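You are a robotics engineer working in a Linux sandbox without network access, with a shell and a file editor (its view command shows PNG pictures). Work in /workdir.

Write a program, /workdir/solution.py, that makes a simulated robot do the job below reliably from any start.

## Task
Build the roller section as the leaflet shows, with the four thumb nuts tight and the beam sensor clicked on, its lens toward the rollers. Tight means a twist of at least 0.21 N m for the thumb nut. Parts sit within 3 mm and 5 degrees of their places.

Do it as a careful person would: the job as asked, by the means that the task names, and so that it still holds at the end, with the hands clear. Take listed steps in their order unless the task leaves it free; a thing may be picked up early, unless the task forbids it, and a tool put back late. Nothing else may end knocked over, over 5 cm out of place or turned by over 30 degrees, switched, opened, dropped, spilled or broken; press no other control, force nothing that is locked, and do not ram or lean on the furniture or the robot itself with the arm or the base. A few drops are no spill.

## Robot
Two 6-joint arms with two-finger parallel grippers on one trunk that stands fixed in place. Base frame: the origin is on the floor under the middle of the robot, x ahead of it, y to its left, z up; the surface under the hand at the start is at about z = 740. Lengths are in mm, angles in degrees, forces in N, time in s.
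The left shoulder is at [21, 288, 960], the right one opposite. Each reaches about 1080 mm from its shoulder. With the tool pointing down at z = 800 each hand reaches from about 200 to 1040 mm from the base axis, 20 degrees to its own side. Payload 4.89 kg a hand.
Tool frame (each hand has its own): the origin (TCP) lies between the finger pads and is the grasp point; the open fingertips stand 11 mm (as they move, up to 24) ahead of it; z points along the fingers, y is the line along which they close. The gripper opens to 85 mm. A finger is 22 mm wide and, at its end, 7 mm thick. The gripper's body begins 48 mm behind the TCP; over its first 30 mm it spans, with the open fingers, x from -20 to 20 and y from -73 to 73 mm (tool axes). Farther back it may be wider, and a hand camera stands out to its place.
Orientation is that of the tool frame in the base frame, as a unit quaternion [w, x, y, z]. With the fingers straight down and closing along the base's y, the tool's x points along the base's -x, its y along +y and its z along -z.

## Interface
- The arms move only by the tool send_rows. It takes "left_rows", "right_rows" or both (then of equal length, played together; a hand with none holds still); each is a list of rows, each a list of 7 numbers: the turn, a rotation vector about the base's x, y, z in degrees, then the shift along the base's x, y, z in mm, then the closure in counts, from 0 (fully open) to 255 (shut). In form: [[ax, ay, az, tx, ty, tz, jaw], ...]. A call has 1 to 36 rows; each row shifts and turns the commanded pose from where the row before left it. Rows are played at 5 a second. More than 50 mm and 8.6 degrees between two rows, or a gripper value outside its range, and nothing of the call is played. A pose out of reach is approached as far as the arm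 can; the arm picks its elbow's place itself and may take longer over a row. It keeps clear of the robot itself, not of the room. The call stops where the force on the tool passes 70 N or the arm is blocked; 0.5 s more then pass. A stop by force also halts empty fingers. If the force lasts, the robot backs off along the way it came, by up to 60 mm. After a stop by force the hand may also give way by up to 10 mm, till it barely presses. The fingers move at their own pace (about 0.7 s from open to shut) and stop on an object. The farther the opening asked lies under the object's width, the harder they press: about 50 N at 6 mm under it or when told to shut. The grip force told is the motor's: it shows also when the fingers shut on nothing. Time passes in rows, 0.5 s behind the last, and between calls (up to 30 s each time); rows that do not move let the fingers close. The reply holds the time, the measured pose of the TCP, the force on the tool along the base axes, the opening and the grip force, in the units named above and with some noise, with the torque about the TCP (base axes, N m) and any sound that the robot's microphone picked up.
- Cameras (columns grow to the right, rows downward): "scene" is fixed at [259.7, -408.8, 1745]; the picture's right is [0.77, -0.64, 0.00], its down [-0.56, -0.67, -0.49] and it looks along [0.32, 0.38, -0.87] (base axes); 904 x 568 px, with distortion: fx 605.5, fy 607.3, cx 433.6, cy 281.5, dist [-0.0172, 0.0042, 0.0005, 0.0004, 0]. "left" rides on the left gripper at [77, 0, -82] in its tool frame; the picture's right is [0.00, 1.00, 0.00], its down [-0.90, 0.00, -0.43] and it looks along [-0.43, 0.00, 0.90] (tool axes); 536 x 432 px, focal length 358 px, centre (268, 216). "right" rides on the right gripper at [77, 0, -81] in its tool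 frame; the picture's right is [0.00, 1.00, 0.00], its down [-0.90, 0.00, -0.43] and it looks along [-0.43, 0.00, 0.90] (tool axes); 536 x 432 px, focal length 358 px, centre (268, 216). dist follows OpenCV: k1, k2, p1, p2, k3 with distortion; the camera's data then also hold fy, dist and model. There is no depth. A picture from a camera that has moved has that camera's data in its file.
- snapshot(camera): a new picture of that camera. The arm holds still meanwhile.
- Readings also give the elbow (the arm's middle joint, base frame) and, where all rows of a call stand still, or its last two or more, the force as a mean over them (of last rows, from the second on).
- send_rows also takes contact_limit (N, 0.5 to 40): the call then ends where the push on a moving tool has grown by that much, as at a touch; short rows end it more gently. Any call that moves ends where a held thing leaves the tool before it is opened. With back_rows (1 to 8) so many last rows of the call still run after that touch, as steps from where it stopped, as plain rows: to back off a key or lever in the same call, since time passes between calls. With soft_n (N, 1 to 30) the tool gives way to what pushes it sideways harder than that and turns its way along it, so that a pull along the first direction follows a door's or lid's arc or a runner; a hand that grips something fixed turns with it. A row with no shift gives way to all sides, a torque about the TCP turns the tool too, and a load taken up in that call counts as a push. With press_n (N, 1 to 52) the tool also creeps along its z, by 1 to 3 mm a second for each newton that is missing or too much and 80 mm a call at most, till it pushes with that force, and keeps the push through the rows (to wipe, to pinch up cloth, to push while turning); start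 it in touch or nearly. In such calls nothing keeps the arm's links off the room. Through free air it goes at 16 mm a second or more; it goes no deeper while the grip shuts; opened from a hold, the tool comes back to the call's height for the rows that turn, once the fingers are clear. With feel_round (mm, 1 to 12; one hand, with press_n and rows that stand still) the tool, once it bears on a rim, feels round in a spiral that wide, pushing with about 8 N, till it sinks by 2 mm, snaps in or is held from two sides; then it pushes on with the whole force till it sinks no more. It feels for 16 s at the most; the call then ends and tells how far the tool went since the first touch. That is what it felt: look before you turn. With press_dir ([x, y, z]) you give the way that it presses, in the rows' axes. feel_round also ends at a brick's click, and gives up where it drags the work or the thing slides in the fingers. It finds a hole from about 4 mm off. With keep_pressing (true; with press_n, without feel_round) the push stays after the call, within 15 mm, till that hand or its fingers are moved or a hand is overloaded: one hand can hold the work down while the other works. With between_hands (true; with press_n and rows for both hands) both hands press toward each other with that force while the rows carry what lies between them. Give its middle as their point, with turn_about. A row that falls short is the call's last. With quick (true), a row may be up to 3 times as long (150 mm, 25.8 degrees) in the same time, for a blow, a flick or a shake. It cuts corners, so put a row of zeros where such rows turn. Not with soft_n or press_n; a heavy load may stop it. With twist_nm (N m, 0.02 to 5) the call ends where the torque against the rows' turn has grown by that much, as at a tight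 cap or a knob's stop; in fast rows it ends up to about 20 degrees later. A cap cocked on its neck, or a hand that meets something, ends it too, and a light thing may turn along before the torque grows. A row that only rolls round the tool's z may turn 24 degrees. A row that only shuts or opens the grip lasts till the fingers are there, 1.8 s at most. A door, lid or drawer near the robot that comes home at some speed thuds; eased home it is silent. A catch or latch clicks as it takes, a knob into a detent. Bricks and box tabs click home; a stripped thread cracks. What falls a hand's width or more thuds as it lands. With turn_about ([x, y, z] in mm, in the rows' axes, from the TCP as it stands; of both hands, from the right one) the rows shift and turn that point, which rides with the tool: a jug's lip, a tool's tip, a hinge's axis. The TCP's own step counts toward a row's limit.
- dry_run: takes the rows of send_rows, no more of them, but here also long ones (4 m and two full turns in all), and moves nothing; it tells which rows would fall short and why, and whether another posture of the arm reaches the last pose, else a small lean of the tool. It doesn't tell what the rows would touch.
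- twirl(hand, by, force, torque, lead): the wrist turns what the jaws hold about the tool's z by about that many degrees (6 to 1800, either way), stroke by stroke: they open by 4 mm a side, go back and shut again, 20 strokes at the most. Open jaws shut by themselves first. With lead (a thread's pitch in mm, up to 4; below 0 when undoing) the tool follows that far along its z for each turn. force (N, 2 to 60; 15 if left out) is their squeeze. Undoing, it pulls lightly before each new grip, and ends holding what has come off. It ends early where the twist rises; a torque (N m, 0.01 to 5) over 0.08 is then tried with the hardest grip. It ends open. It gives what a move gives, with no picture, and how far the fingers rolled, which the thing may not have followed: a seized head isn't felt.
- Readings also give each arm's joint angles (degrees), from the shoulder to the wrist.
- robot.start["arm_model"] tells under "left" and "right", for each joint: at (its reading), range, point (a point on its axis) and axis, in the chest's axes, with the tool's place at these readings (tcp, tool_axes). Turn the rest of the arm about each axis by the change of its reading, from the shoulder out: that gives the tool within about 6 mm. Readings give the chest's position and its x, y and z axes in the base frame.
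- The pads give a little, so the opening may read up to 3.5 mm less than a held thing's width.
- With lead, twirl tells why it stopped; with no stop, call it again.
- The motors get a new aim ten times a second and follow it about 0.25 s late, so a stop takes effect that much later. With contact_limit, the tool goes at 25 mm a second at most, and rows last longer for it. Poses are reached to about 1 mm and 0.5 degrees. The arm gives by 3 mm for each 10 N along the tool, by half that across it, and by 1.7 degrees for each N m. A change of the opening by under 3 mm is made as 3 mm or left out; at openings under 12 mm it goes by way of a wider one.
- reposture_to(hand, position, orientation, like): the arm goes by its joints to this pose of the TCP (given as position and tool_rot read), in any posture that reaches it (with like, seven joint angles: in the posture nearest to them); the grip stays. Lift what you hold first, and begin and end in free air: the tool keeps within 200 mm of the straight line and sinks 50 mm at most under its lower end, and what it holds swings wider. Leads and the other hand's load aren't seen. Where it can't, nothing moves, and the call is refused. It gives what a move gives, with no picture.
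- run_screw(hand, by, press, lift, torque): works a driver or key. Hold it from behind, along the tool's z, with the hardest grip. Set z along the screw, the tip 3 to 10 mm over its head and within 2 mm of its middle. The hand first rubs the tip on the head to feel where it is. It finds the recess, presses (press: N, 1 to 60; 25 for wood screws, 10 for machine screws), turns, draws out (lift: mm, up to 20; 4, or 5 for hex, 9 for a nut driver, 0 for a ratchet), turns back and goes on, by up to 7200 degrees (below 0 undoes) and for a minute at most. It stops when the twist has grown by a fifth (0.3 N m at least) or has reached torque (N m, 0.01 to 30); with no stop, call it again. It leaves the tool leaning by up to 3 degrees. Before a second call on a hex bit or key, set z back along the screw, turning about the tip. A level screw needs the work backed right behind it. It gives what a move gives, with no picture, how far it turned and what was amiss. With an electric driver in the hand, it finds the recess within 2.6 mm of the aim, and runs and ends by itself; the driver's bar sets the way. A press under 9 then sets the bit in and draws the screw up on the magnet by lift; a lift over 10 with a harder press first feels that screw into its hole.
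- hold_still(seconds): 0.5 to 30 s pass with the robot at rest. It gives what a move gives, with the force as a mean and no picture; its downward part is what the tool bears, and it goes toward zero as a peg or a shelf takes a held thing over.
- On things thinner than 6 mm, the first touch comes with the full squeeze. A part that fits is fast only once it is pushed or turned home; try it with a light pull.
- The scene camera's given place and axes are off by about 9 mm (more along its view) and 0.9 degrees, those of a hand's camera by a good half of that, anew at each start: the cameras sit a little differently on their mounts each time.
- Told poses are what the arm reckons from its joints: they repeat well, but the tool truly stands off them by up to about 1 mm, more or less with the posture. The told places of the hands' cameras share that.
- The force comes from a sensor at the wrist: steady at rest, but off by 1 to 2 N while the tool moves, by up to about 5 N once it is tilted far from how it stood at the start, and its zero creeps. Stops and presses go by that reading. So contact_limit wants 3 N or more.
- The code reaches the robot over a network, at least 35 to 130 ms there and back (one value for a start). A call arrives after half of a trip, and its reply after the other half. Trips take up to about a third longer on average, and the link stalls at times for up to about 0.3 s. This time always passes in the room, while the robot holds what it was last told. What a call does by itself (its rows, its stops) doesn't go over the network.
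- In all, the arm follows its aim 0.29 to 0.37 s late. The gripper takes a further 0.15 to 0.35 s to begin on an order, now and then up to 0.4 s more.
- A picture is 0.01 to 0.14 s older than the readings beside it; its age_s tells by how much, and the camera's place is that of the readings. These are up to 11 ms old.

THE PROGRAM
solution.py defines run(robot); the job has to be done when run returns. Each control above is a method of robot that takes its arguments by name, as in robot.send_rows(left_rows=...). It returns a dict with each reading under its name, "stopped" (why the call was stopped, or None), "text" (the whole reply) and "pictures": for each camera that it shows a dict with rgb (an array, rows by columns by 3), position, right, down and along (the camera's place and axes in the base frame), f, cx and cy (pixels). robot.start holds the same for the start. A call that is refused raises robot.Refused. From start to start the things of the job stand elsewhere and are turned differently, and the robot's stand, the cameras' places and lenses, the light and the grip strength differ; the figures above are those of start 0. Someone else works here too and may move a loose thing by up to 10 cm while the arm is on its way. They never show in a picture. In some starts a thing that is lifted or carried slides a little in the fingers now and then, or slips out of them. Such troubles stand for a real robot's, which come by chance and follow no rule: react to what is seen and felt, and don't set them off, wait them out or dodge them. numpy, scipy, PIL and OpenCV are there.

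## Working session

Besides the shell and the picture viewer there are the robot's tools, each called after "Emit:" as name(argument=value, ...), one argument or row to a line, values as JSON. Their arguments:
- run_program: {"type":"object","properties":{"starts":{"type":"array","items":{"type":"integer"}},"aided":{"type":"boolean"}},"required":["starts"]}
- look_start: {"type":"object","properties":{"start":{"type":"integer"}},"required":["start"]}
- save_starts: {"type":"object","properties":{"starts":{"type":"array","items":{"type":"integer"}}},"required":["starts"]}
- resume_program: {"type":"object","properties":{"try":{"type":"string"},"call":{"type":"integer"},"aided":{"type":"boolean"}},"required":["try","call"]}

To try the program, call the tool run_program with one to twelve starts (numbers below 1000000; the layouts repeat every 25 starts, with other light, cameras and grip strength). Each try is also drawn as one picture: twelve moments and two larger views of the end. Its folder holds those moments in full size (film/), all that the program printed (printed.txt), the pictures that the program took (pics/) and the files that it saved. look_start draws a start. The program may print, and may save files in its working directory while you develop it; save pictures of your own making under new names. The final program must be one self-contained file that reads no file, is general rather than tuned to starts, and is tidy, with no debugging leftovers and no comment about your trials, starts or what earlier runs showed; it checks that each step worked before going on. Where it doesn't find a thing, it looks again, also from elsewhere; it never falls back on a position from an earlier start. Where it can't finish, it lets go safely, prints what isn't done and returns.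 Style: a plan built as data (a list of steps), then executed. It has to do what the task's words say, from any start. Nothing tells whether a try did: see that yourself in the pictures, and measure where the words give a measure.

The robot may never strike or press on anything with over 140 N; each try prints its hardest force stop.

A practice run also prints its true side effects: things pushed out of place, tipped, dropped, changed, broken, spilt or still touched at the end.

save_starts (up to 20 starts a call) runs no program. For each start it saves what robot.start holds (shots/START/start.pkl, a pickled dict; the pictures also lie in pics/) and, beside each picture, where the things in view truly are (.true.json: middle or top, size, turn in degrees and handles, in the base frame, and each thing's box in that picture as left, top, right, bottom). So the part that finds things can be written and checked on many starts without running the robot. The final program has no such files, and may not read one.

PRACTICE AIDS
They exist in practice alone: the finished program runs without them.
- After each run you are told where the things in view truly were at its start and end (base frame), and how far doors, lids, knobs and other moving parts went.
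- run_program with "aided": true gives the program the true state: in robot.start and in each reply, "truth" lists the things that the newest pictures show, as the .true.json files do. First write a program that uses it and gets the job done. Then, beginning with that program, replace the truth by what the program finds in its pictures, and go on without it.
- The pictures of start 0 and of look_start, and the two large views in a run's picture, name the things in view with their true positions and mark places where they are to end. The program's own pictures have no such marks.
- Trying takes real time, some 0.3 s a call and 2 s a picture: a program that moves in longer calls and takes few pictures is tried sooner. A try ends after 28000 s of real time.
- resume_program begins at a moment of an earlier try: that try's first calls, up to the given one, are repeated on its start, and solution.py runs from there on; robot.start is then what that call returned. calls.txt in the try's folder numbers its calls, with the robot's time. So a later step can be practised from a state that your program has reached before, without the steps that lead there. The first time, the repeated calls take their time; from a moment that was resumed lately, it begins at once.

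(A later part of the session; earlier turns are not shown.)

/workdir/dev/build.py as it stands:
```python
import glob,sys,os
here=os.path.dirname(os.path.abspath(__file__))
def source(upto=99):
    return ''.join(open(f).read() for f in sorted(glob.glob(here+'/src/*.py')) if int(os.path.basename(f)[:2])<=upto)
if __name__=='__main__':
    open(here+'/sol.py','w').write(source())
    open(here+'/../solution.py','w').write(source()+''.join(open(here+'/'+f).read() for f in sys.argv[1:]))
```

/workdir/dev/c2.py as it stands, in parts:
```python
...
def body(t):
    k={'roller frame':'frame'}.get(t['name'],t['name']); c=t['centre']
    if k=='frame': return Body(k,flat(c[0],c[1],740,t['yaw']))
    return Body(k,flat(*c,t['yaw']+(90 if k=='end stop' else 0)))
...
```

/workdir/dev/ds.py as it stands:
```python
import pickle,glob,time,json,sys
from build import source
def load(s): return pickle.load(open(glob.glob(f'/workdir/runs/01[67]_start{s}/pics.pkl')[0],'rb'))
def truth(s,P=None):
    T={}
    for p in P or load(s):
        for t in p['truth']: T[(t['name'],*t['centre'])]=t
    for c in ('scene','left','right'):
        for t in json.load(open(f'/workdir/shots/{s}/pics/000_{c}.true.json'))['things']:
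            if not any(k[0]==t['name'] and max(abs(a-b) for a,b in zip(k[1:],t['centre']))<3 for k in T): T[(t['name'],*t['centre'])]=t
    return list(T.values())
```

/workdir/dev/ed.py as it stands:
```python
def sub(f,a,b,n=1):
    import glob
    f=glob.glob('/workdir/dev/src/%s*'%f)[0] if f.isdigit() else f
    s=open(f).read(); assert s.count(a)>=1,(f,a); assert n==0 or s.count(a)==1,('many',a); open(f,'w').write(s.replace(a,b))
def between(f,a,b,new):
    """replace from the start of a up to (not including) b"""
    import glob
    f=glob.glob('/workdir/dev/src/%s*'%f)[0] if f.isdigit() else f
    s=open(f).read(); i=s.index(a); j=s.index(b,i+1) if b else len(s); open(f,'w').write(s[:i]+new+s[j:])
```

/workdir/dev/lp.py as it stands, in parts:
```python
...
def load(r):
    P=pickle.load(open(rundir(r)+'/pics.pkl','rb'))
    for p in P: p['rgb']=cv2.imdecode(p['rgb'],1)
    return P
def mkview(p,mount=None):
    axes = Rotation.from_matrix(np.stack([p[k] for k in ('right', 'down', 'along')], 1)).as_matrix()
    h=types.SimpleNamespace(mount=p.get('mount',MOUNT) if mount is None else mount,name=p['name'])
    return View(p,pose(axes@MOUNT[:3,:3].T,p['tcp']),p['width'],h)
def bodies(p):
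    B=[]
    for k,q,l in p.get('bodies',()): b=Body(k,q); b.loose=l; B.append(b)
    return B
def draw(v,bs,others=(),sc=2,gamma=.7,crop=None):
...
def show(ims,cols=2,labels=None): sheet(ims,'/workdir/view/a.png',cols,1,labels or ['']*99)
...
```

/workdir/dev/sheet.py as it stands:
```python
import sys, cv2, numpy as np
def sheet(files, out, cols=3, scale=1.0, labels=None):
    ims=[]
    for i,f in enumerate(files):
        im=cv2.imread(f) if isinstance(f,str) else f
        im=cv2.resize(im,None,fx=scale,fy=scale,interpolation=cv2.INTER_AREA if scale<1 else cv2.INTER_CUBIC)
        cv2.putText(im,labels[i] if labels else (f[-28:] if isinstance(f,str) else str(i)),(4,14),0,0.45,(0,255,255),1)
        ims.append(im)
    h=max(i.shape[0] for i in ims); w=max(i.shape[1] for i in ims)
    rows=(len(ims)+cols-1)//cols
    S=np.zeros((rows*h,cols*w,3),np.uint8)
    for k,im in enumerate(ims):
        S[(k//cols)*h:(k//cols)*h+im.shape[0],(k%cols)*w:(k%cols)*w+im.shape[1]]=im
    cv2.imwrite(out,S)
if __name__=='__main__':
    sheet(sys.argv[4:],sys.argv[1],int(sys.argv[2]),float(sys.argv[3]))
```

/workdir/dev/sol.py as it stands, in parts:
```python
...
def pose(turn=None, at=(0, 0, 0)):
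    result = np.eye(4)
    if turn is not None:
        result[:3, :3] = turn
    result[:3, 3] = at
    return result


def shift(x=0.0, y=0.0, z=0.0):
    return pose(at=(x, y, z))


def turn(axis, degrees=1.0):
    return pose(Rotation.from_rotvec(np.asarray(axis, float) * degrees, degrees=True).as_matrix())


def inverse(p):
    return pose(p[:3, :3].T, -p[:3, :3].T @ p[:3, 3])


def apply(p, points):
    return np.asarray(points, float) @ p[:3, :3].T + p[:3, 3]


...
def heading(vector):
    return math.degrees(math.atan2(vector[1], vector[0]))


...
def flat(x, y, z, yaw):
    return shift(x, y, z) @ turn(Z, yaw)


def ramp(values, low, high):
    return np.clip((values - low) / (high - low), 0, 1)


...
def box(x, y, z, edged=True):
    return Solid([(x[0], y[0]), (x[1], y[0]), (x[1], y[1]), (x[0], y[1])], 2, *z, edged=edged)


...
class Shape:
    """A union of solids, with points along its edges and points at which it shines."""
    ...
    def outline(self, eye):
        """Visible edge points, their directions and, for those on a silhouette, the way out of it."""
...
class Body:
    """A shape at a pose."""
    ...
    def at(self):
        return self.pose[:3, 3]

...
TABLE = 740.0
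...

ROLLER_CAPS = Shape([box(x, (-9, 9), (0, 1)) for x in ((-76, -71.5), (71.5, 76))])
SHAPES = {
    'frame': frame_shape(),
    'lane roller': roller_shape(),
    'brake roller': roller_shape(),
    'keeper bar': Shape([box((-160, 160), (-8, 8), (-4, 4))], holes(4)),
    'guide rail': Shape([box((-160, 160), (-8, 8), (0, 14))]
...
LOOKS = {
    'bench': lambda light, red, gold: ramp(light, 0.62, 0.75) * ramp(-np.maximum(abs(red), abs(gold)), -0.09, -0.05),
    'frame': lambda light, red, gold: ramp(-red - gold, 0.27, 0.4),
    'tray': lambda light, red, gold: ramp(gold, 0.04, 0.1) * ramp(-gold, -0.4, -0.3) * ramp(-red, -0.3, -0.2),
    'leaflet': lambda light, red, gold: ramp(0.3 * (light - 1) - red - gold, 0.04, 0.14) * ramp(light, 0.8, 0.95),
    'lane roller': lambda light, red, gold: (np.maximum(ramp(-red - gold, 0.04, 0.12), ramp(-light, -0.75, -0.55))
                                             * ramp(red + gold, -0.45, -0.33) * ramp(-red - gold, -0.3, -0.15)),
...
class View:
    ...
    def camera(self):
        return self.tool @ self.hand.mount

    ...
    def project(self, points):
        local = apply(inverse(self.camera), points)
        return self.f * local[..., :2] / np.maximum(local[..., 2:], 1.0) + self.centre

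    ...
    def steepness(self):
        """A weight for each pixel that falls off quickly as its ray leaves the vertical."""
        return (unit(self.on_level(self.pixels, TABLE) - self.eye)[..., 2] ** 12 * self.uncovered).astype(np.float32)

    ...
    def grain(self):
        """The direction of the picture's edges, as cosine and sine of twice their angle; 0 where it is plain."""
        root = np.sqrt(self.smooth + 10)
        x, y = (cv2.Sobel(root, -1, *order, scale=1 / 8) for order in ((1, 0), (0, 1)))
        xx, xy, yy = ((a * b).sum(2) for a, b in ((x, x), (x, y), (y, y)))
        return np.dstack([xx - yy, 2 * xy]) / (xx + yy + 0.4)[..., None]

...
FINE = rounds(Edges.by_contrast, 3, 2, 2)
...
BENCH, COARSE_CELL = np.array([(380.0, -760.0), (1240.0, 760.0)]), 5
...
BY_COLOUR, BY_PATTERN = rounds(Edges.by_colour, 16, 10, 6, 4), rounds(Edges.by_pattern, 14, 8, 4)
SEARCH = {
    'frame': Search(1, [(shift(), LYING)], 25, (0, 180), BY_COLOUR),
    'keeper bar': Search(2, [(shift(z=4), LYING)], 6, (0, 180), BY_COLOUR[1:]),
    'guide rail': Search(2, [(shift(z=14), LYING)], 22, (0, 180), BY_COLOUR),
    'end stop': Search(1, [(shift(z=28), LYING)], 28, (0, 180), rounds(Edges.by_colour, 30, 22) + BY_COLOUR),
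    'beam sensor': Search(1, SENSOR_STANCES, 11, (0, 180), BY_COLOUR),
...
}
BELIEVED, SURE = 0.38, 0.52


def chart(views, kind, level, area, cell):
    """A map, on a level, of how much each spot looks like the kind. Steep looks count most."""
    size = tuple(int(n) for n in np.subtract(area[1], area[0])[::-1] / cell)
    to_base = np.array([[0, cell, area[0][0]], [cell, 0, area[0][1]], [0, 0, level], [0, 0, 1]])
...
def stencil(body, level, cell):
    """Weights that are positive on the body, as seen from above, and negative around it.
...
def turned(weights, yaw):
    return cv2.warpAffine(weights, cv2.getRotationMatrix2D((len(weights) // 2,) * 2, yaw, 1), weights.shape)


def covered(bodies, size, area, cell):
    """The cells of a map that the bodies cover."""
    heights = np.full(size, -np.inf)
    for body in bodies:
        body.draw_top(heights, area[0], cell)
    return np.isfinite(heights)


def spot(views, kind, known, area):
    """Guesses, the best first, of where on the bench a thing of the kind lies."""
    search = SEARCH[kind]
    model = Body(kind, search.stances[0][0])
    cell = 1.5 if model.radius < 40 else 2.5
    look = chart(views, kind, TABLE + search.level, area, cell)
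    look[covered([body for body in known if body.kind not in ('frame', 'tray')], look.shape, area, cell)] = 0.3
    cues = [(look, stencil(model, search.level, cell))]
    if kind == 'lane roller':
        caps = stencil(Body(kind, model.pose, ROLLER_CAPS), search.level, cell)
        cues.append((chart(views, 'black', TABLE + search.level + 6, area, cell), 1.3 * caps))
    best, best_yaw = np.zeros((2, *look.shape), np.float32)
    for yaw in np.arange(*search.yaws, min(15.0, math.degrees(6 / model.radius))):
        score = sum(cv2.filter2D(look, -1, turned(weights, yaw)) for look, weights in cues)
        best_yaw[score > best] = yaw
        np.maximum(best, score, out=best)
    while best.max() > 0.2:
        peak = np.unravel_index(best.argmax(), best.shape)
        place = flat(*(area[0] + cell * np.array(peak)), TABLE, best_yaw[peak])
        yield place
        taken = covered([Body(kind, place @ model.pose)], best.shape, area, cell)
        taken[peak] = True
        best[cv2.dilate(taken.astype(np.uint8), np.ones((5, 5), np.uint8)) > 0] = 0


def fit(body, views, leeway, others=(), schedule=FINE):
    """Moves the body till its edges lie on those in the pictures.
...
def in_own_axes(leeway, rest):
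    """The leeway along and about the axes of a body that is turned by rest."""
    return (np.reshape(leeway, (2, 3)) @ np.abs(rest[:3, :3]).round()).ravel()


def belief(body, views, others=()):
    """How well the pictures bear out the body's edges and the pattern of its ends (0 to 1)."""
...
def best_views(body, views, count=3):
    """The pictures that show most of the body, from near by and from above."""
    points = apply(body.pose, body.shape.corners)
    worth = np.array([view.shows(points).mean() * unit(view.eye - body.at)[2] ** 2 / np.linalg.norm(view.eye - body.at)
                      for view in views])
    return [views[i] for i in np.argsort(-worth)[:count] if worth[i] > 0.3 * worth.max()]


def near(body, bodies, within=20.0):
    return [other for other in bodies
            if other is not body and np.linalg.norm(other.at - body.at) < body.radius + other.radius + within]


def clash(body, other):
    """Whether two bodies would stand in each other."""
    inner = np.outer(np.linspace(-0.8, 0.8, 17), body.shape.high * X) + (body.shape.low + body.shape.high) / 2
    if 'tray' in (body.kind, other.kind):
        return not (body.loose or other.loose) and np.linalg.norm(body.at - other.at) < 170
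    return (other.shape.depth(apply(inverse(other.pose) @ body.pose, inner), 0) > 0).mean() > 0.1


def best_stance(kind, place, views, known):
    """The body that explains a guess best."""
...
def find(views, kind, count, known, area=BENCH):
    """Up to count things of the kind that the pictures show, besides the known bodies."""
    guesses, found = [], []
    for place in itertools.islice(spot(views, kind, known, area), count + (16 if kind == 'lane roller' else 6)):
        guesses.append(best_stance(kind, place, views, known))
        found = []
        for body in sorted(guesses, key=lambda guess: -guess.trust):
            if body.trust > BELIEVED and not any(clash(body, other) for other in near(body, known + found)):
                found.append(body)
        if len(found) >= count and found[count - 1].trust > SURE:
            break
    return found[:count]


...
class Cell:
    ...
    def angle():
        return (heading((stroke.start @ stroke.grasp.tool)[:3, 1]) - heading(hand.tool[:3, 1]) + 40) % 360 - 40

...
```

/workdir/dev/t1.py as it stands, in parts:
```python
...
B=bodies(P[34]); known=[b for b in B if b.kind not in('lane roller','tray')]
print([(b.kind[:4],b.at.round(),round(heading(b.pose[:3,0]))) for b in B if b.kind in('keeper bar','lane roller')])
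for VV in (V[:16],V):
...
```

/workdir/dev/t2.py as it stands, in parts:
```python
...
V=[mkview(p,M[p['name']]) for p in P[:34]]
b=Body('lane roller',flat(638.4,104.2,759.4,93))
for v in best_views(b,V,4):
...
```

```bash
cd /workdir/dev; cp -r src /workdir/dev/src_v1; cat > e1.py <<'E'
from lp import *
import ds,time
M=pickle.load(open('mounts.pkl','rb'))
def tb(t):
    k={'roller frame':'frame'}.get(t['name'],t['name']); c=t['centre']
    if k=='frame': return Body(k,flat(c[0],c[1],740,t['yaw']))
    return Body(k,flat(*c,t['yaw']+(90 if k=='end stop' else 0))) if k in SHAPES else None
def data(s):
    if s<20:
        P=ds.load(s); T=ds.truth(s,P)
        return [mkview(p,M[s,p['name']]) for p in P],T,Body('frame',M[s,'left','f'])
    P=load('024_start%d'%(s-19))
    m={n:[q for i,q in enumerate(P) if q['name']==n and i>16 and 'mount' in q][0]['mount'] for n in ('left','right')}
    return [mkview(p,m[p['name']]) for p in P[:16]],ds.truth(s-19,P[:16]),bodies(P[17])[0]
E
cat > e2.py <<'E'
from e1 import *
def level_grain(v):
    if not hasattr(v,'lg'):
        g=v.grain@np.complex64([1,1j]); half=np.sqrt(g)
        u,w=np.moveaxis((v.pixels-v.centre)/v.f,2,0); a=v.camera[0,:3]+1j*v.camera[1,:3]
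        n=half.real*(a[0]-u*a[2])+half.imag*(a[1]-w*a[2])
        n=np.abs(g)*n/(n.conj()+1e-9)
        v.lg=cv2.GaussianBlur(np.dstack([n.real,n.imag]).astype(np.float32),(0,0),1.0)
    return v.lg
def chart2(views,f,level,area,cell):
    size = tuple(int(n) for n in np.subtract(area[1], area[0])[::-1] / cell)
    to_base = np.array([[0, cell, area[0][0]], [cell, 0, area[0][1]], [0, 0, level], [0, 0, 1]])
    total=weight=0
    for view in views:
        lens = np.array([[view.f, 0, view.centre[0]], [0, view.f, view.centre[1]], [0, 0, 1]])
        warp = lens @ inverse(view.camera)[:3] @ to_base
        w=lambda im:cv2.warpPerspective(im, warp, size, flags=cv2.INTER_LINEAR | cv2.WARP_INVERSE_MAP)
        total=total+w(f(view)*view.steepness[...,None]); weight=weight+w(view.steepness)
    return total/(weight[...,None]+1e-3)
def edge_scores(G,model,yaw,cell):
    local,ways,_=model.shape.outline(np.array([0,0,3000.]))
    p=turn(Z,yaw)@model.pose; pts=apply(p,local)[:,:2]/cell; d=(ways@p[:2,:3].T)@(1,1j); n=-d*d
    half=int(model.radius/cell)+2; out=[]
    L=np.abs(ways[:,0])>.7
    for grp in (L,~L):
        k=np.zeros((2*half+1,)*2,complex); i=(pts[grp]+half).round().astype(int); np.add.at(k,tuple(i.T),n[grp]/np.abs(n[grp]).sum())
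        out.append(cv2.filter2D(G[...,0],-1,k.real.astype(np.float32))+cv2.filter2D(G[...,1],-1,k.imag.astype(np.float32)))
    return out
def peaks(S,kind,model,cell,area,n):
    best=S.max(0); by=S.argmax(0); out=[]
    while len(out)<n:
        peak=np.unravel_index(best.argmax(),best.shape); place=flat(*(area[0]+cell*np.array(peak)),TABLE,YAWS[by[peak]]); out.append((place,best[peak]))
        taken=covered([Body(kind,place@model.pose)],best.shape,area,cell); taken[peak]=True
        best[cv2.dilate(taken.astype(np.uint8),np.ones((5,5),np.uint8))>0]=-9
    return out
kind='lane roller'; cell=2.5; model=Body(kind,shift(z=17)); YAWS=np.arange(0,180,3.75); area=BENCH
for s in eval(sys.argv[1]):
    V,T,fr=data(s); B=[b for b in map(tb,T) if b]
    known=[b for b in B if b.kind not in('lane roller','tray','frame','leaflet')]; R=[b for b in B if b.kind==kind]
    look=chart(V,kind,TABLE+17,area,cell); look[covered(known,look.shape,area,cell)]=.3
    st=stencil(model,17,cell); caps=stencil(Body(kind,model.pose,ROLLER_CAPS),17,cell); blk=chart(V,'black',TABLE+23,area,cell)
    G=chart2(V,level_grain,TABLE+20,area,cell)
    A=np.array([[cv2.filter2D(look,-1,turned(st,y)),cv2.filter2D(blk,-1,turned(caps,y)),*edge_scores(G,model,y,cell),cv2.filter2D(look,-1,turned(np.maximum(st,0),y))] for y in YAWS]).transpose(1,0,2,3)
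    c,k,l,x,ins=A; g=np.sqrt(np.maximum(l,0)*np.maximum(x,0)); line='%2d %d'%(s,len(R))
    for name,S in (('old',c+1.3*k),('g',g),('g*ins',g*ins),('c+3g',c+3*g),('.5c+k+3g+ins',.5*c+k+3*g+ins),('x',.3*c+2*x+.5*l+ins)):
        pk=peaks(S,kind,model,cell,area,30); ranks=[]
        for r in R:
            m=[i for i,(p,_) in enumerate(pk) if (np.abs(apply(inverse(r.pose),p[:3,3])[:2])<(12,7)).all() and abs(p[:3,0]@r.pose[:3,0])>.99]
            ranks.append(m[0] if m else 99)
        line+=' | %8s'%','.join(str(r) for r in sorted(ranks) if r>=len(R))
    print(line,flush=True)
E
export OMP_NUM_THREADS=1 OPENBLAS_NUM_THREADS=1; time (python3 e2.py "range(12)" > /tmp/a.txt & python3 e2.py "range(12,24)" > /tmp/b.txt; wait); cat /tmp/a.txt /tmp/b.txt
```

```text
 0 7 |        7 | 7,99,99,99 | 13,99,99 |          |        8 | 10,99,99,99,99
 1 7 |          | 8,9,99,99 |     7,99 |       99 |          | 8,99,99,99,99
 2 7 | 99,99,99 | 7,13,25,99,99,99,99 | 7,20,99,99 | 99,99,99 | 18,99,99 | 99,99,99,99,99,99
 3 7 |    11,99 | 8,15,99,99,99,99 |  7,99,99 |    99,99 |    99,99 | 15,99,99,99,99,99
 4 7 |    99,99 | 16,99,99,99,99 | 99,99,99,99 | 99,99,99,99 | 99,99,99,99 | 29,99,99,99,99,99,99
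 5 7 | 13,15,99 | 99,99,99,99,99 | 11,14,17,99,99 |    99,99 | 11,99,99,99 | 99,99,99,99,99,99,99
 6 7 |       19 | 12,99,99,99,99,99 | 99,99,99 |    99,99 | 17,99,99 | 99,99,99,99
 7 7 | 99,99,99 | 9,17,99,99,99,99 | 10,99,99,99,99 | 99,99,99,99 | 99,99,99,99,99 | 15,99,99,99,99,99
 8 7 |    10,99 | 7,14,25,99,99,99 |     9,12 |        7 |     7,99 | 99,99,99,99,99
 9 7 |          | 10,24,99,99,99,99 |  7,99,99 |       12 |    99,99 | 11,99,99,99,99
10 7 |       99 | 17,25,99,99,99,99,99 |    99,99 |       99 |          | 99,99,99,99,99,99,99
11 7 |       99 | 99,99,99 | 99,99,99 | 19,99,99 | 19,99,99 | 7,10,99,99,99
12 7 |    99,99 | 10,22,99,99,99,99 |  7,99,99 |    99,99 |    99,99 | 10,17,27,99,99,99,99
13 7 |          | 8,11,18,99 |        7 |          |          | 8,99,99,99,99,99,99
14 7 |       16 | 7,16,99,99,99 | 9,99,99,99,99 |    99,99 |  7,99,99 | 99,99,99,99,99
15 7 |       99 | 10,11,12,99,99,99 |  7,99,99 |    99,99 |    99,99 | 99,99,99,99
16 7 |       99 | 21,99,99,99,99,99 | 10,14,16,99,99 |      7,8 |   7,8,99 | 99,99,99,99,99
17 7 |       99 | 8,99,99,99,99,99 | 27,99,99,99,99 |    22,99 | 14,99,99 | 99,99,99,99,99,99
18 7 |          | 10,17,26,99,99,99 |  8,99,99 |    99,99 |  9,99,99 | 10,17,21,99,99,99,99
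19 7 |       16 | 10,28,99,99,99 | 28,99,99 |     9,99 | 99,99,99,99 | 8,99,99,99,99,99
20 7 |          |  8,99,99 |       99 |          |          | 8,99,99,99,99
21 7 | 99,99,99,99 | 14,29,99,99,99,99 | 9,16,99,99 | 21,99,99,99 | 14,99,99 | 99,99,99,99,99,99
22 7 |    11,99 | 16,99,99,99,99 |  7,99,99 |    99,99 |    99,99 | 99,99,99,99,99
23 7 |    99,99 | 8,16,99,99,99,99 | 99,99,99,99 | 99,99,99,99 | 99,99,99 | 29,99,99,99,99,99,99
real	1m0.993s
user	1m51.004s
sys	0m6.949s
```

```bash
cd /workdir/dev; sed -i 's/^for s in eval(sys.argv\[1\]):/for s in eval(sys.argv[1]) if __name__=="__main__" else ():/' e2.py; cat > t2.py <<'E'
from e2 import *
ims=[]
area=np.array([(520.,-420),(1080,620)])
for s in (21,7):
    V,T,fr=data(s)
    G=chart2(V,level_grain,TABLE+20,area,1.5); g=G@(1,1j)
    hsv=np.dstack([np.angle(g)%(2*np.pi)/np.pi*90,np.full(g.shape,255),np.abs(g)*255]).astype(np.uint8)
    ims.append(cv2.cvtColor(hsv,cv2.COLOR_HSV2BGR)[::-1,::-1].copy())
    ims.append(chart2(V,lambda v:v.smooth,TABLE+20,area,1.5).astype(np.uint8)[::-1,::-1,::-1].copy())
show(ims,2)
E
python3 t2.py
```

```text
(no output)
```

View /workdir/view/a.png

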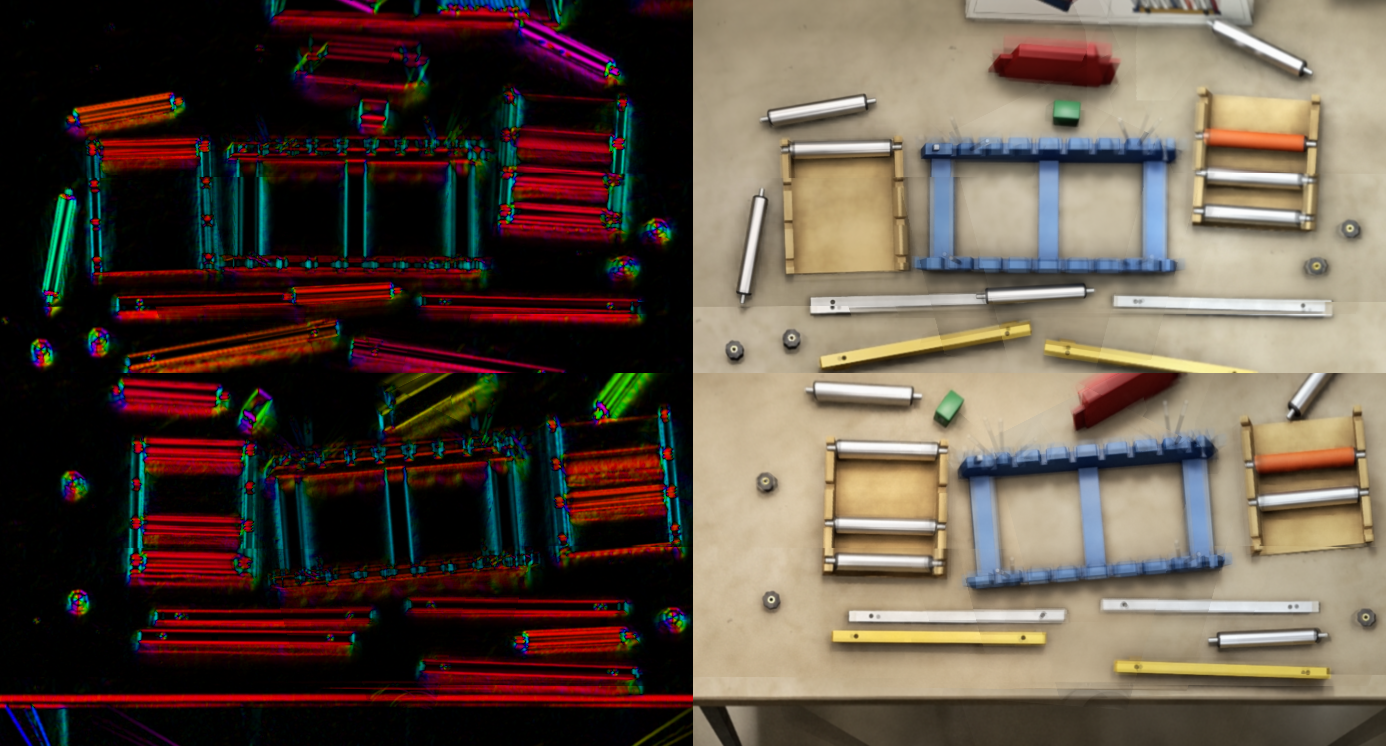

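```bash
cd /workdir/dev; cat > e3.py <<'E'
from e2 import *
LOOKS['neutral']=lambda light, red, gold: ramp(-red - gold, 0.04, 0.12)* ramp(red + gold, -0.45, -0.33) * ramp(-red - gold, -0.3, -0.15)*0+ramp(-red - gold, 0.04, 0.12)*ramp(red + gold, -0.45, -0.33)*ramp(light,.5,.7)
LOOKS['light']=lambda light, red, gold: np.clip(light,0,1.5)*ramp(-red - gold, -0.1, 0.05)* ramp(red + gold, -0.45, -0.33)
stripe=stencil(Body(kind,model.pose,Shape([box((-70,70),(-6,6),(0,1))])),17,cell)
for s in eval(sys.argv[1]):
    V,T,fr=data(s); B=[b for b in map(tb,T) if b]
    known=[b for b in B if b.kind not in('lane roller','tray','frame','leaflet')]; R=[b for b in B if b.kind==kind]
    cov=None
    def ch(k,l=17):
        global cov
        look=chart(V,k,TABLE+l,area,cell)
        if cov is None: cov=covered(known,look.shape,area,cell)
        if k!='black': look[cov]=.3
        return look
    st=stencil(model,17,cell); caps=stencil(Body(kind,model.pose,ROLLER_CAPS),17,cell)
    G=chart2(V,level_grain,TABLE+20,area,cell)
    C=[(ch(kind),st),(ch('black',23),caps),(ch('keeper bar',24),stripe),(ch('neutral',20),st),(ch('light',24),stripe)]
    A=np.array([[*(cv2.filter2D(l,-1,turned(w,y)) for l,w in C),*edge_scores(G,model,y,cell)] for y in YAWS],np.float16).transpose(1,0,2,3)
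    np.save('/tmp/A%d.npy'%s,A); pickle.dump([r.pose for r in R],open('/tmp/R%d.pkl'%s,'wb'))
E
df -h /tmp | tail -1; export OMP_NUM_THREADS=1 OPENBLAS_NUM_THREADS=1; time (python3 e3.py "range(12)" & python3 e3.py "range(12,24)" ; wait)
cat > e4.py <<'E'
from e2 import *
W=eval(sys.argv[1])
for s in range(24):
    A=np.load('/tmp/A%d.npy'%s); R=pickle.load(open('/tmp/R%d.pkl'%s,'rb')); line='%2d'%s
    for w in W:
        S=sum(np.float32(a)*A[i].astype(np.float32) for i,a in enumerate(w) if a)
        pk=peaks(S,kind,model,cell,area,20); ranks=[]
        for r in R:
            m=[i for i,(p,_) in enumerate(pk) if (np.abs(apply(inverse(r),p[:3,3])[:2])<(15,9)).all() and abs(p[:3,0]@r[:3,0])>.985]
            ranks.append(m[0] if m else 99)
        line+=' | %9s'%','.join(str(r) for r in sorted(ranks) if r>=len(R))
    print(line,flush=True)
E
python3 e4.py "[(1,1.3),(0,0,1),(0,0,0,1),(0,0,0,0,1),(0,1,1),(0,1,1,1),(0,1,0,1,1),(1,1.3,1),(0,1,1,1,0,1,1),(.5,1,1,0,0,.5,1)]"
```

```text
/dev/vda        252G  2.6G   79G   4% /
 0 |         7 |           |           |           |           |           |           |           |           |          
 1 |           |           |         7 |           |           |           |           |           |           |          
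 2 |     99,99 |           |         7 |           |        99 |           |           |           |           |          
 3 |        11 |           |           |           |           |           |           |           |           |          
 4 |        99 |        14 |        99 |         9 |           |         8 |           |        99 |           |          
 5 |     13,15 |         7 |      7,10 |        99 |           |           |           |           |           |          
 6 |        18 |        12 |        16 |        99 |           |         7 |         7 |         8 |         7 |         7
 7 |      7,99 |           |           |           |           |           |           |           |           |          
 8 |        10 |           |           |           |           |           |           |           |           |          
 9 |           |           |           |           |           |           |           |           |           |          
10 |        11 |           |           |           |           |           |           |           |           |          
11 |        99 |        99 |        12 |        99 |           |           |         7 |           |         7 |          
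12 |           |        99 |           |        99 |           |           |           |           |           |          
13 |           |           |           |           |           |           |           |           |           |          
14 |        16 |           |         7 |           |           |           |           |           |           |          
15 |        99 |           |           |      8,99 |           |           |           |           |           |          
16 |           |         7 |           |        10 |           |           |           |           |           |          
17 |        99 |         9 |        11 |         7 |           |           |           |         8 |           |          
18 |           |           |           |           |           |           |           |           |           |          
19 |        16 |           |           |        99 |           |           |           |           |           |          
20 |           |           |         7 |           |           |           |           |           |           |          
21 | 99,99,99,99 |           |         7 |           |        99 |           |           |           |           |          
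22 |        11 |           |           |           |           |           |           |           |           |          
23 |        99 |        13 |        14 |         8 |           |         8 |           |         9 |           |          
real	1m25.014s
user	2m38.459s
sys	0m8.256s
```

```bash
cd /workdir/dev; python3 e4.py "[(.3,1,1),(.5,1,1),(.3,1,1.3),(.5,1,1.5),(0,1,1.5),(0,1,1,.5),(0,1.3,1,1),(.3,1.3,1.3,0,0,0,0)]" | grep -v '^..[ |]*$'
```

```text
 2 |           |           |           |           |           |           |           |        99
 4 |         7 |         9 |         9 |        10 |         7 |         7 |         8 |         7
 6 |         7 |         7 |         7 |         8 |         7 |           |           |         7
11 |           |           |           |         7 |         7 |           |           |          
17 |           |         7 |         7 |         8 |         7 |           |           |          
21 |        99 |           |           |           |           |           |           |        99
23 |         7 |         9 |         9 |        10 |         7 |           |         8 |         7
```

```bash
cd /workdir/dev; python3 - <<'E'
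from ed import *
between('30',"    'lane roller': lambda","    'brake roller'","    'lane roller': lambda light, red, gold: (ramp(-red - gold, 0.04, 0.12) * ramp(red + gold, -0.45, -0.33)\n                                             * ramp(light, 0.5, 0.7)),\n")
sub('25',"ROLLER_CAPS = Shape([box(x, (-9, 9), (0, 1)) for x in ((-76, -71.5), (71.5, 76))])\n","ROLLER_CAPS = Shape([box(x, (-9, 9), (0, 1)) for x in ((-76, -71.5), (71.5, 76))])\nROLLER_GLEAM = Shape([box((-70, 70), (-6, 6), (0, 1))])\n")
between('35',"    look = chart(views, kind, TABLE + search.level","    best, best_yaw =","""    taken = [body for body in known if body.kind not in ('frame', 'tray')]
    cues = []
    for look, shape, rise, weight in LANE_CUES if kind == 'lane roller' else [(kind, model.shape, 0, 1.0)]:
        looks = chart(views, look, TABLE + search.level + rise, area, cell)
        looks[covered(taken, looks.shape, area, cell) & (look != 'black')] = 0.3
        cues.append((looks, weight * stencil(Body(kind, model.pose, shape), search.level, cell)))
""")
sub('35',"np.zeros((2, *look.shape), np.float32)","np.zeros((2, *looks.shape), np.float32)")
sub('35',"cv2.filter2D(look, -1, turned(weights, yaw)) for look, weights in cues","cv2.filter2D(looks, -1, turned(weights, yaw)) for looks, weights in cues")
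sub('35',"BELIEVED, SURE = 0.38, 0.52\n","""BELIEVED, SURE = 0.38, 0.52

# Bare steel has no colour of its own. Per cue: a look, where a roller shows it, how high, and a weight.
LANE_CUES = (('lane roller', SHAPES['lane roller'], 3, 0.5), ('black', ROLLER_CAPS, 6, 1.0),
             ('keeper bar', ROLLER_GLEAM, 7, 1.0))
""")
E
cat > e5.py <<'E'
from e1 import *
R=[]
for s in eval(sys.argv[1]):
    if s==24:
        P=load('024_start2'); m={n:[q for i,q in enumerate(P) if q['name']==n and i>20][0]['mount'] for n in ('left','right')}
        V=[mkview(p,m[p['name']]) for p in P[:34]]; T=ds.truth(2,P[:16]); fr=bodies(P[17])[0]
    else: V,T,fr=data(s)
    t0=time.time(); known=[fr]; line='%2d'%s
    for k,S in SEARCH.items():
        if k=='frame': continue
        f=find(V,k,S.count,known); known+=f
        if k in('tray','leaflet'): continue
        B=[b for b in map(tb,T) if b and b.kind==k]
        if len(f)<S.count: line+=' MISS %s %d'%(k,S.count-len(f))
        for b in f:
            t=min(B,key=lambda t:np.linalg.norm(t.at-b.at)); e=apply(inverse(t.pose),b.at)
            if np.abs(e).max()>2.5 and np.abs(e).max()<30 or np.abs(e).max()>=30 and len(B)==S.count: line+=' BAD %s %s %s %.2f'%(k,b.at.round(),e.round(1),b.trust)
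            elif b.trust<.45: line+=' low %s %.2f'%(k[:5],b.trust)
    print(line,'%.0fs'%(time.time()-t0),flush=True)
E
cat > ee.sh <<'E'
export OMP_NUM_THREADS=1 OPENBLAS_NUM_THREADS=1; python3 e5.py "range(13)" > /tmp/a.txt & python3 e5.py "range(13,25)" > /tmp/b.txt; wait; cat /tmp/a.txt /tmp/b.txt
E
time bash ee.sh
```

```text
Traceback (most recent call last):
  File "/workdir/dev/e5.py", line 16, in <module>
    t=min(B,key=lambda t:np.linalg.norm(t.at-b.at)); e=apply(inverse(t.pose),b.at)
ValueError: min() iterable argument is empty
Traceback (most recent call last):
  File "/workdir/dev/e5.py", line 16, in <module>
    t=min(B,key=lambda t:np.linalg.norm(t.at-b.at)); e=apply(inverse(t.pose),b.at)
ValueError: min() iterable argument is empty

real	0m5.188s
user	0m8.138s
sys	0m0.846s
```

```bash
cd /workdir/dev; python3 - <<'E'
from e1 import *
V,T,fr=data(0); print([t['name'] for t in T])
E
```

```text
['roller frame', 'lane roller', 'lane roller', 'lane roller', 'lane roller', 'lane roller', 'brake roller', 'lane roller', 'lane roller', 'keeper bar', 'guide rail', 'keeper bar', 'guide rail', 'end stop', 'thumb nut', 'thumb nut', 'thumb nut']
```

```bash
cd /workdir/dev; sed -i 's/^        for b in f:/        for b in f if B else ():/' e5.py; time bash ee.sh
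```

```text
 0 11s
 1 10s
 2 low keepe 0.39 MISS lane roller 2 13s
 3 14s
 4 13s
 5 9s
 6 14s
 7 BAD lane roller [1051.  363.  757.] [-0.2 -2.3  5. ] 0.55 BAD lane roller [1082. -326.  758.] [-2.6 -2.9  5.8] 0.53 11s
 8 13s
 9 14s
10 low lane  0.44 12s
11 10s
12 10s
13 10s
14 14s
15 10s
16 9s
17 low lane  0.40 13s
18 13s
19 low lane  0.44 low lane  0.40 12s
20 10s
21 low keepe 0.43 MISS lane roller 1 low lane  0.39 13s
22 13s
23 BAD brake roller [ 752. -418.  762.] [-0.7  2.6 -2.4] 0.47 13s
24 16s
real	2m33.730s
user	4m54.682s
sys	0m1.474s
```

```bash
cd /workdir/dev; cat > t2.py <<'E'
from e1 import *
ims=[]
for s,near_ in ((2,(755,-220)),(2,(810,-224)),(21,(810,-224)),(7,(1051,363))):
    V,T,fr=data(s); B=[b for b in map(tb,T) if b]
    known=[fr]+[b for b in B if b.kind not in('lane roller','tray','frame','leaflet')]
    t=min([b for b in B if b.kind=='lane roller'],key=lambda b:np.linalg.norm(b.at[:2]-near_))
    pl=min(itertools.islice(spot(V,'lane roller',known,BENCH),12),key=lambda p:np.linalg.norm(p[:2,3]-t.at[:2]))
    print(s,'true',t.at,heading(t.pose[:3,0]),'guess',pl[:2,3],heading(pl[:3,0]),'belief at truth %.2f'%belief(t,best_views(t,V),near(t,known)))
    for rest,lee in SEARCH['lane roller'].stances:
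        b=Body('lane roller',pl@rest); own=best_views(b,V); fit(b,own,in_own_axes(lee,rest),near(b,known),BY_PATTERN+FINE); print('   ',rest[2,3],b.at,'%.1f %.2f'%(heading(b.pose[:3,0]),belief(b,own,near(b,known))))
    b=best_stance('lane roller',pl,V,known)
    for v in best_views(t,V):
        q=v.project(t.at); ims.append(draw(v,[b],(),2.2,.8,(q[0],q[1],110))[120:-120])
show(ims,3)
E
python3 t2.py
```

```text
2 true [ 755. -220.  764.] -94.0 guess [ 757.5 -220. ] 85.37095642089844 belief at truth 0.48
    17.0 [ 754.92 -220.58  763.8 ] 86.3 0.51
    12.5 [ 757.74 -220.62  752.75] 86.1 0.29
    24.0 [ 754.88 -220.66  763.92] 86.3 0.50
    20.5 [ 755.   -220.66  763.52] 86.3 0.51
2 true [ 811. -224.  764.] -94.0 guess [ 812.5 -245. ] 85.37095642089844 belief at truth 0.48
    17.0 [ 816.05 -242.23  747.13] 87.5 0.25
    12.5 [ 814.12 -242.12  752.44] 86.9 0.23
    24.0 [ 809.88 -241.55  763.75] 86.5 0.27
    20.5 [ 811.27 -241.88  760.6 ] 86.7 0.26
21 true [ 811. -224.  764.] -94.0 guess [ 812.5 -245. ] 85.37095642089844 belief at truth 0.49
    17.0 [ 813.92 -241.26  753.13] 89.8 0.22
    12.5 [ 813.69 -241.87  752.31] 86.9 0.23
    24.0 [ 809.86 -241.54  763.8 ] 86.8 0.27
    20.5 [ 811.12 -241.75  760.78] 86.8 0.25
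7 true [1053.  363.  752.] -93.0 guess [1050.   362.5] 85.37095642089844 belief at truth 0.44
    17.0 [1052.45  363.13  754.73] 85.5 0.58
    12.5 [1054.03  363.07  752.51] 86.7 0.54
    24.0 [1045.41  364.37  763.89] 86.7 0.48
    20.5 [1050.71  363.3   757.  ] 85.9 0.57
```

View /workdir/view/a.png

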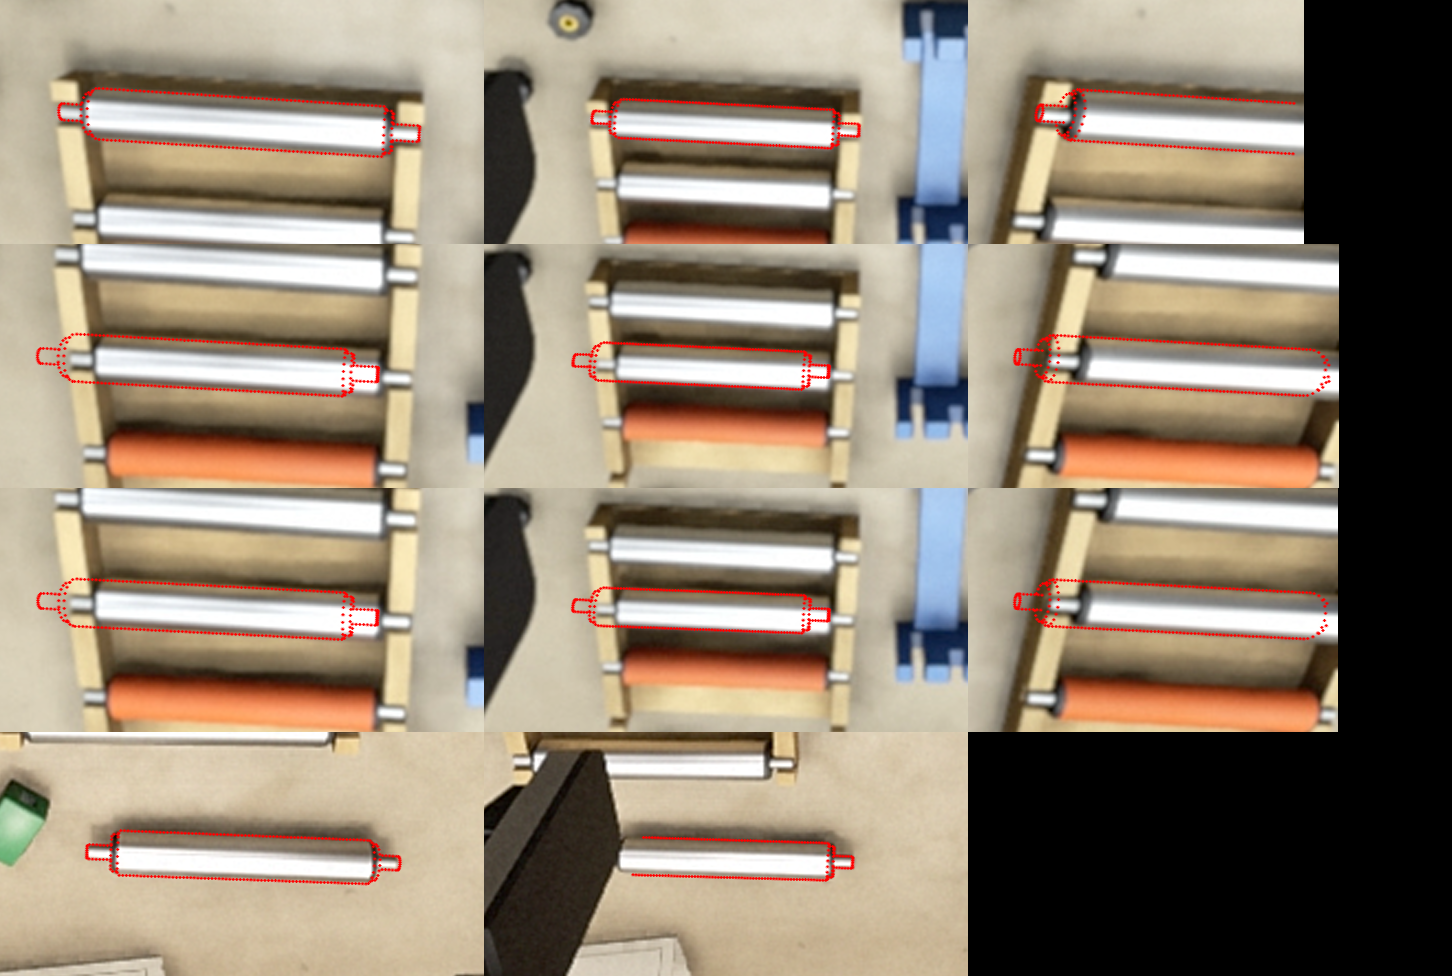

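```bash
cd /workdir/dev; python3 - <<'E'
from ed import *
sub('35',"""        guesses.append(best_stance(kind, place, views, known))
""","""        for slide in (0, -18, 18) if kind.endswith('roller') else (0,):
            guesses.append(best_stance(kind, place @ shift(slide), views, known))
            if guesses[-1].trust > SURE or guesses[-1].trust < 0.15 and not slide:
                break
""")
E
time bash ee.sh
```

```text
 0 10s
 1 9s
 2 low keepe 0.39 MISS lane roller 1 15s
 3 18s
 4 17s
 5 9s
 6 17s
 7 BAD lane roller [1051.  363.  757.] [-0.2 -2.3  5. ] 0.55 BAD lane roller [1082. -326.  758.] [-2.6 -2.9  5.8] 0.53 10s
 8 12s
 9 14s
10 low lane  0.44 15s
11 9s
12 9s
13 9s
14 16s
15 8s
16 9s
17 low lane  0.40 14s
18 17s
19 low lane  0.44 low lane  0.40 15s
20 9s
21 low keepe 0.43 low lane  0.39 15s
22 16s
23 16s
24 17s
real	2m45.027s
user	5m25.790s
sys	0m1.591s
```

```bash
cd /workdir/dev; cat > t2.py <<'E'
from e1 import *
for s in (2,21):
    V,T,fr=data(s); known=[fr]
    for k,S in list(SEARCH.items())[1:8]: known+=find(V,k,S.count,known)
    print([(b.at,b.trust) for b in known if b.kind=='keeper bar'],[t for t in T if abs(t['centre'][0]-635)<15 and t['centre'][1]>0])
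    for i,place in enumerate(itertools.islice(spot(V,'lane roller',known,BENCH),23)):
        b=best_stance('lane roller',place,V,known)
        if b.trust>.25 or np.hypot(*(place[:2,3]-(639,104)))<60: print(i,place[:2,3],round(heading(place[:3,0])),b.at,round(b.trust,2),[o.kind for o in near(b,known) if clash(b,o)])
E
python3 t2.py
```

```text
[(array([ 622.59, -175.76,  744.25]), np.float64(0.7953294607426997)), (array([627.81, 280.37, 744.35]), np.float64(0.3873156829837403))] [{'name': 'lane roller', 'centre': [639.0, 104.0, 759.0], 'size': [178.0, 25.0, 25.0], 'yaw': -87.0, 'tilt': 5, 'foot_top_z': [739.0, 779.0]}, {'name': 'keeper bar', 'centre': [628.0, 282.0, 744.0], 'size': [320.0, 16.0, 8.0], 'yaw': -89.0, 'tilt': 0, 'foot_top_z': [740.0, 748.0]}]
0 [710. 530.] 171 [711.19 530.74 752.43] 0.59 []
1 [912.5 432.5] 101 [916.92 431.91 752.53] 0.64 []
2 [ 757.5 -220. ] 85 [ 754.88 -220.66  763.92] 0.5 []
3 [1007.5 -232.5] 62 [1010.74 -231.09  752.54] 0.37 []
4 [857.5 395. ] 89 [854.7  394.88 764.14] 0.6 []
5 [ 812.5 -245. ] 85 [ 809.88 -241.55  763.75] 0.27 []
6 [637.5 102.5] 93 [638.29 104.12 759.27] 0.58 []
[(array([ 622.44, -175.6 ,  744.33]), np.float64(0.8113259975592978)), (array([627.72, 280.76, 744.13]), np.float64(0.4255359464225132))] [{'name': 'lane roller', 'centre': [639.0, 104.0, 759.0], 'size': [178.0, 25.0, 25.0], 'yaw': -87.0, 'tilt': 5, 'foot_top_z': [739.0, 779.0]}, {'name': 'keeper bar', 'centre': [628.0, 282.0, 744.0], 'size': [320.0, 16.0, 8.0], 'yaw': -89.0, 'tilt': 0, 'foot_top_z': [740.0, 748.0]}]
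0 [710. 530.] 171 [710.7  530.89 752.5 ] 0.62 []
1 [912.5 432.5] 101 [916.5  432.07 752.56] 0.63 []
2 [1007.5 -232.5] 62 [1012.66 -232.26  752.61] 0.39 []
3 [855. 395.] 89 [854.34 395.07 764.17] 0.58 []
4 [ 757.5 -220. ] 85 [ 754.71 -220.49  763.97] 0.52 []
5 [ 812.5 -245. ] 85 [ 809.86 -241.54  763.8 ] 0.27 []
6 [637.5 102.5] 93 [638.35 104.46 759.64] 0.56 []
20 [1150.  -222.5] 175 [1148.95 -212.8   764.02] 0.26 ['leaflet']
```

```bash
cd /workdir/dev; cat > t2.py <<'E'
from e1 import *
ims=[]
for s,near_ in ((2,(1011,-231)),(21,(1011,-231))):
    V,T,fr=data(s); B=[b for b in map(tb,T) if b]
    t=min([b for b in B if b.kind=='lane roller'],key=lambda b:np.linalg.norm(b.at[:2]-near_))
    b=best_stance('lane roller',flat(1007.5,-232.5,740,62),V,[fr])
    for v in best_views(t,V):
        q=v.project(t.at); ims.append(draw(v,[b],(),2.2,.8,(q[0],q[1],110))); print(belief(b,[v]),belief(t,[v]))
show(ims,3)
E
python3 t2.py
```

```text
0.38500076318320875 0.3961866911572075
0.3261132233382748 0.2252824890657854
0.3032924367873693 0.37975034084377135
0.47521728472587055 0.18643263942552624
```

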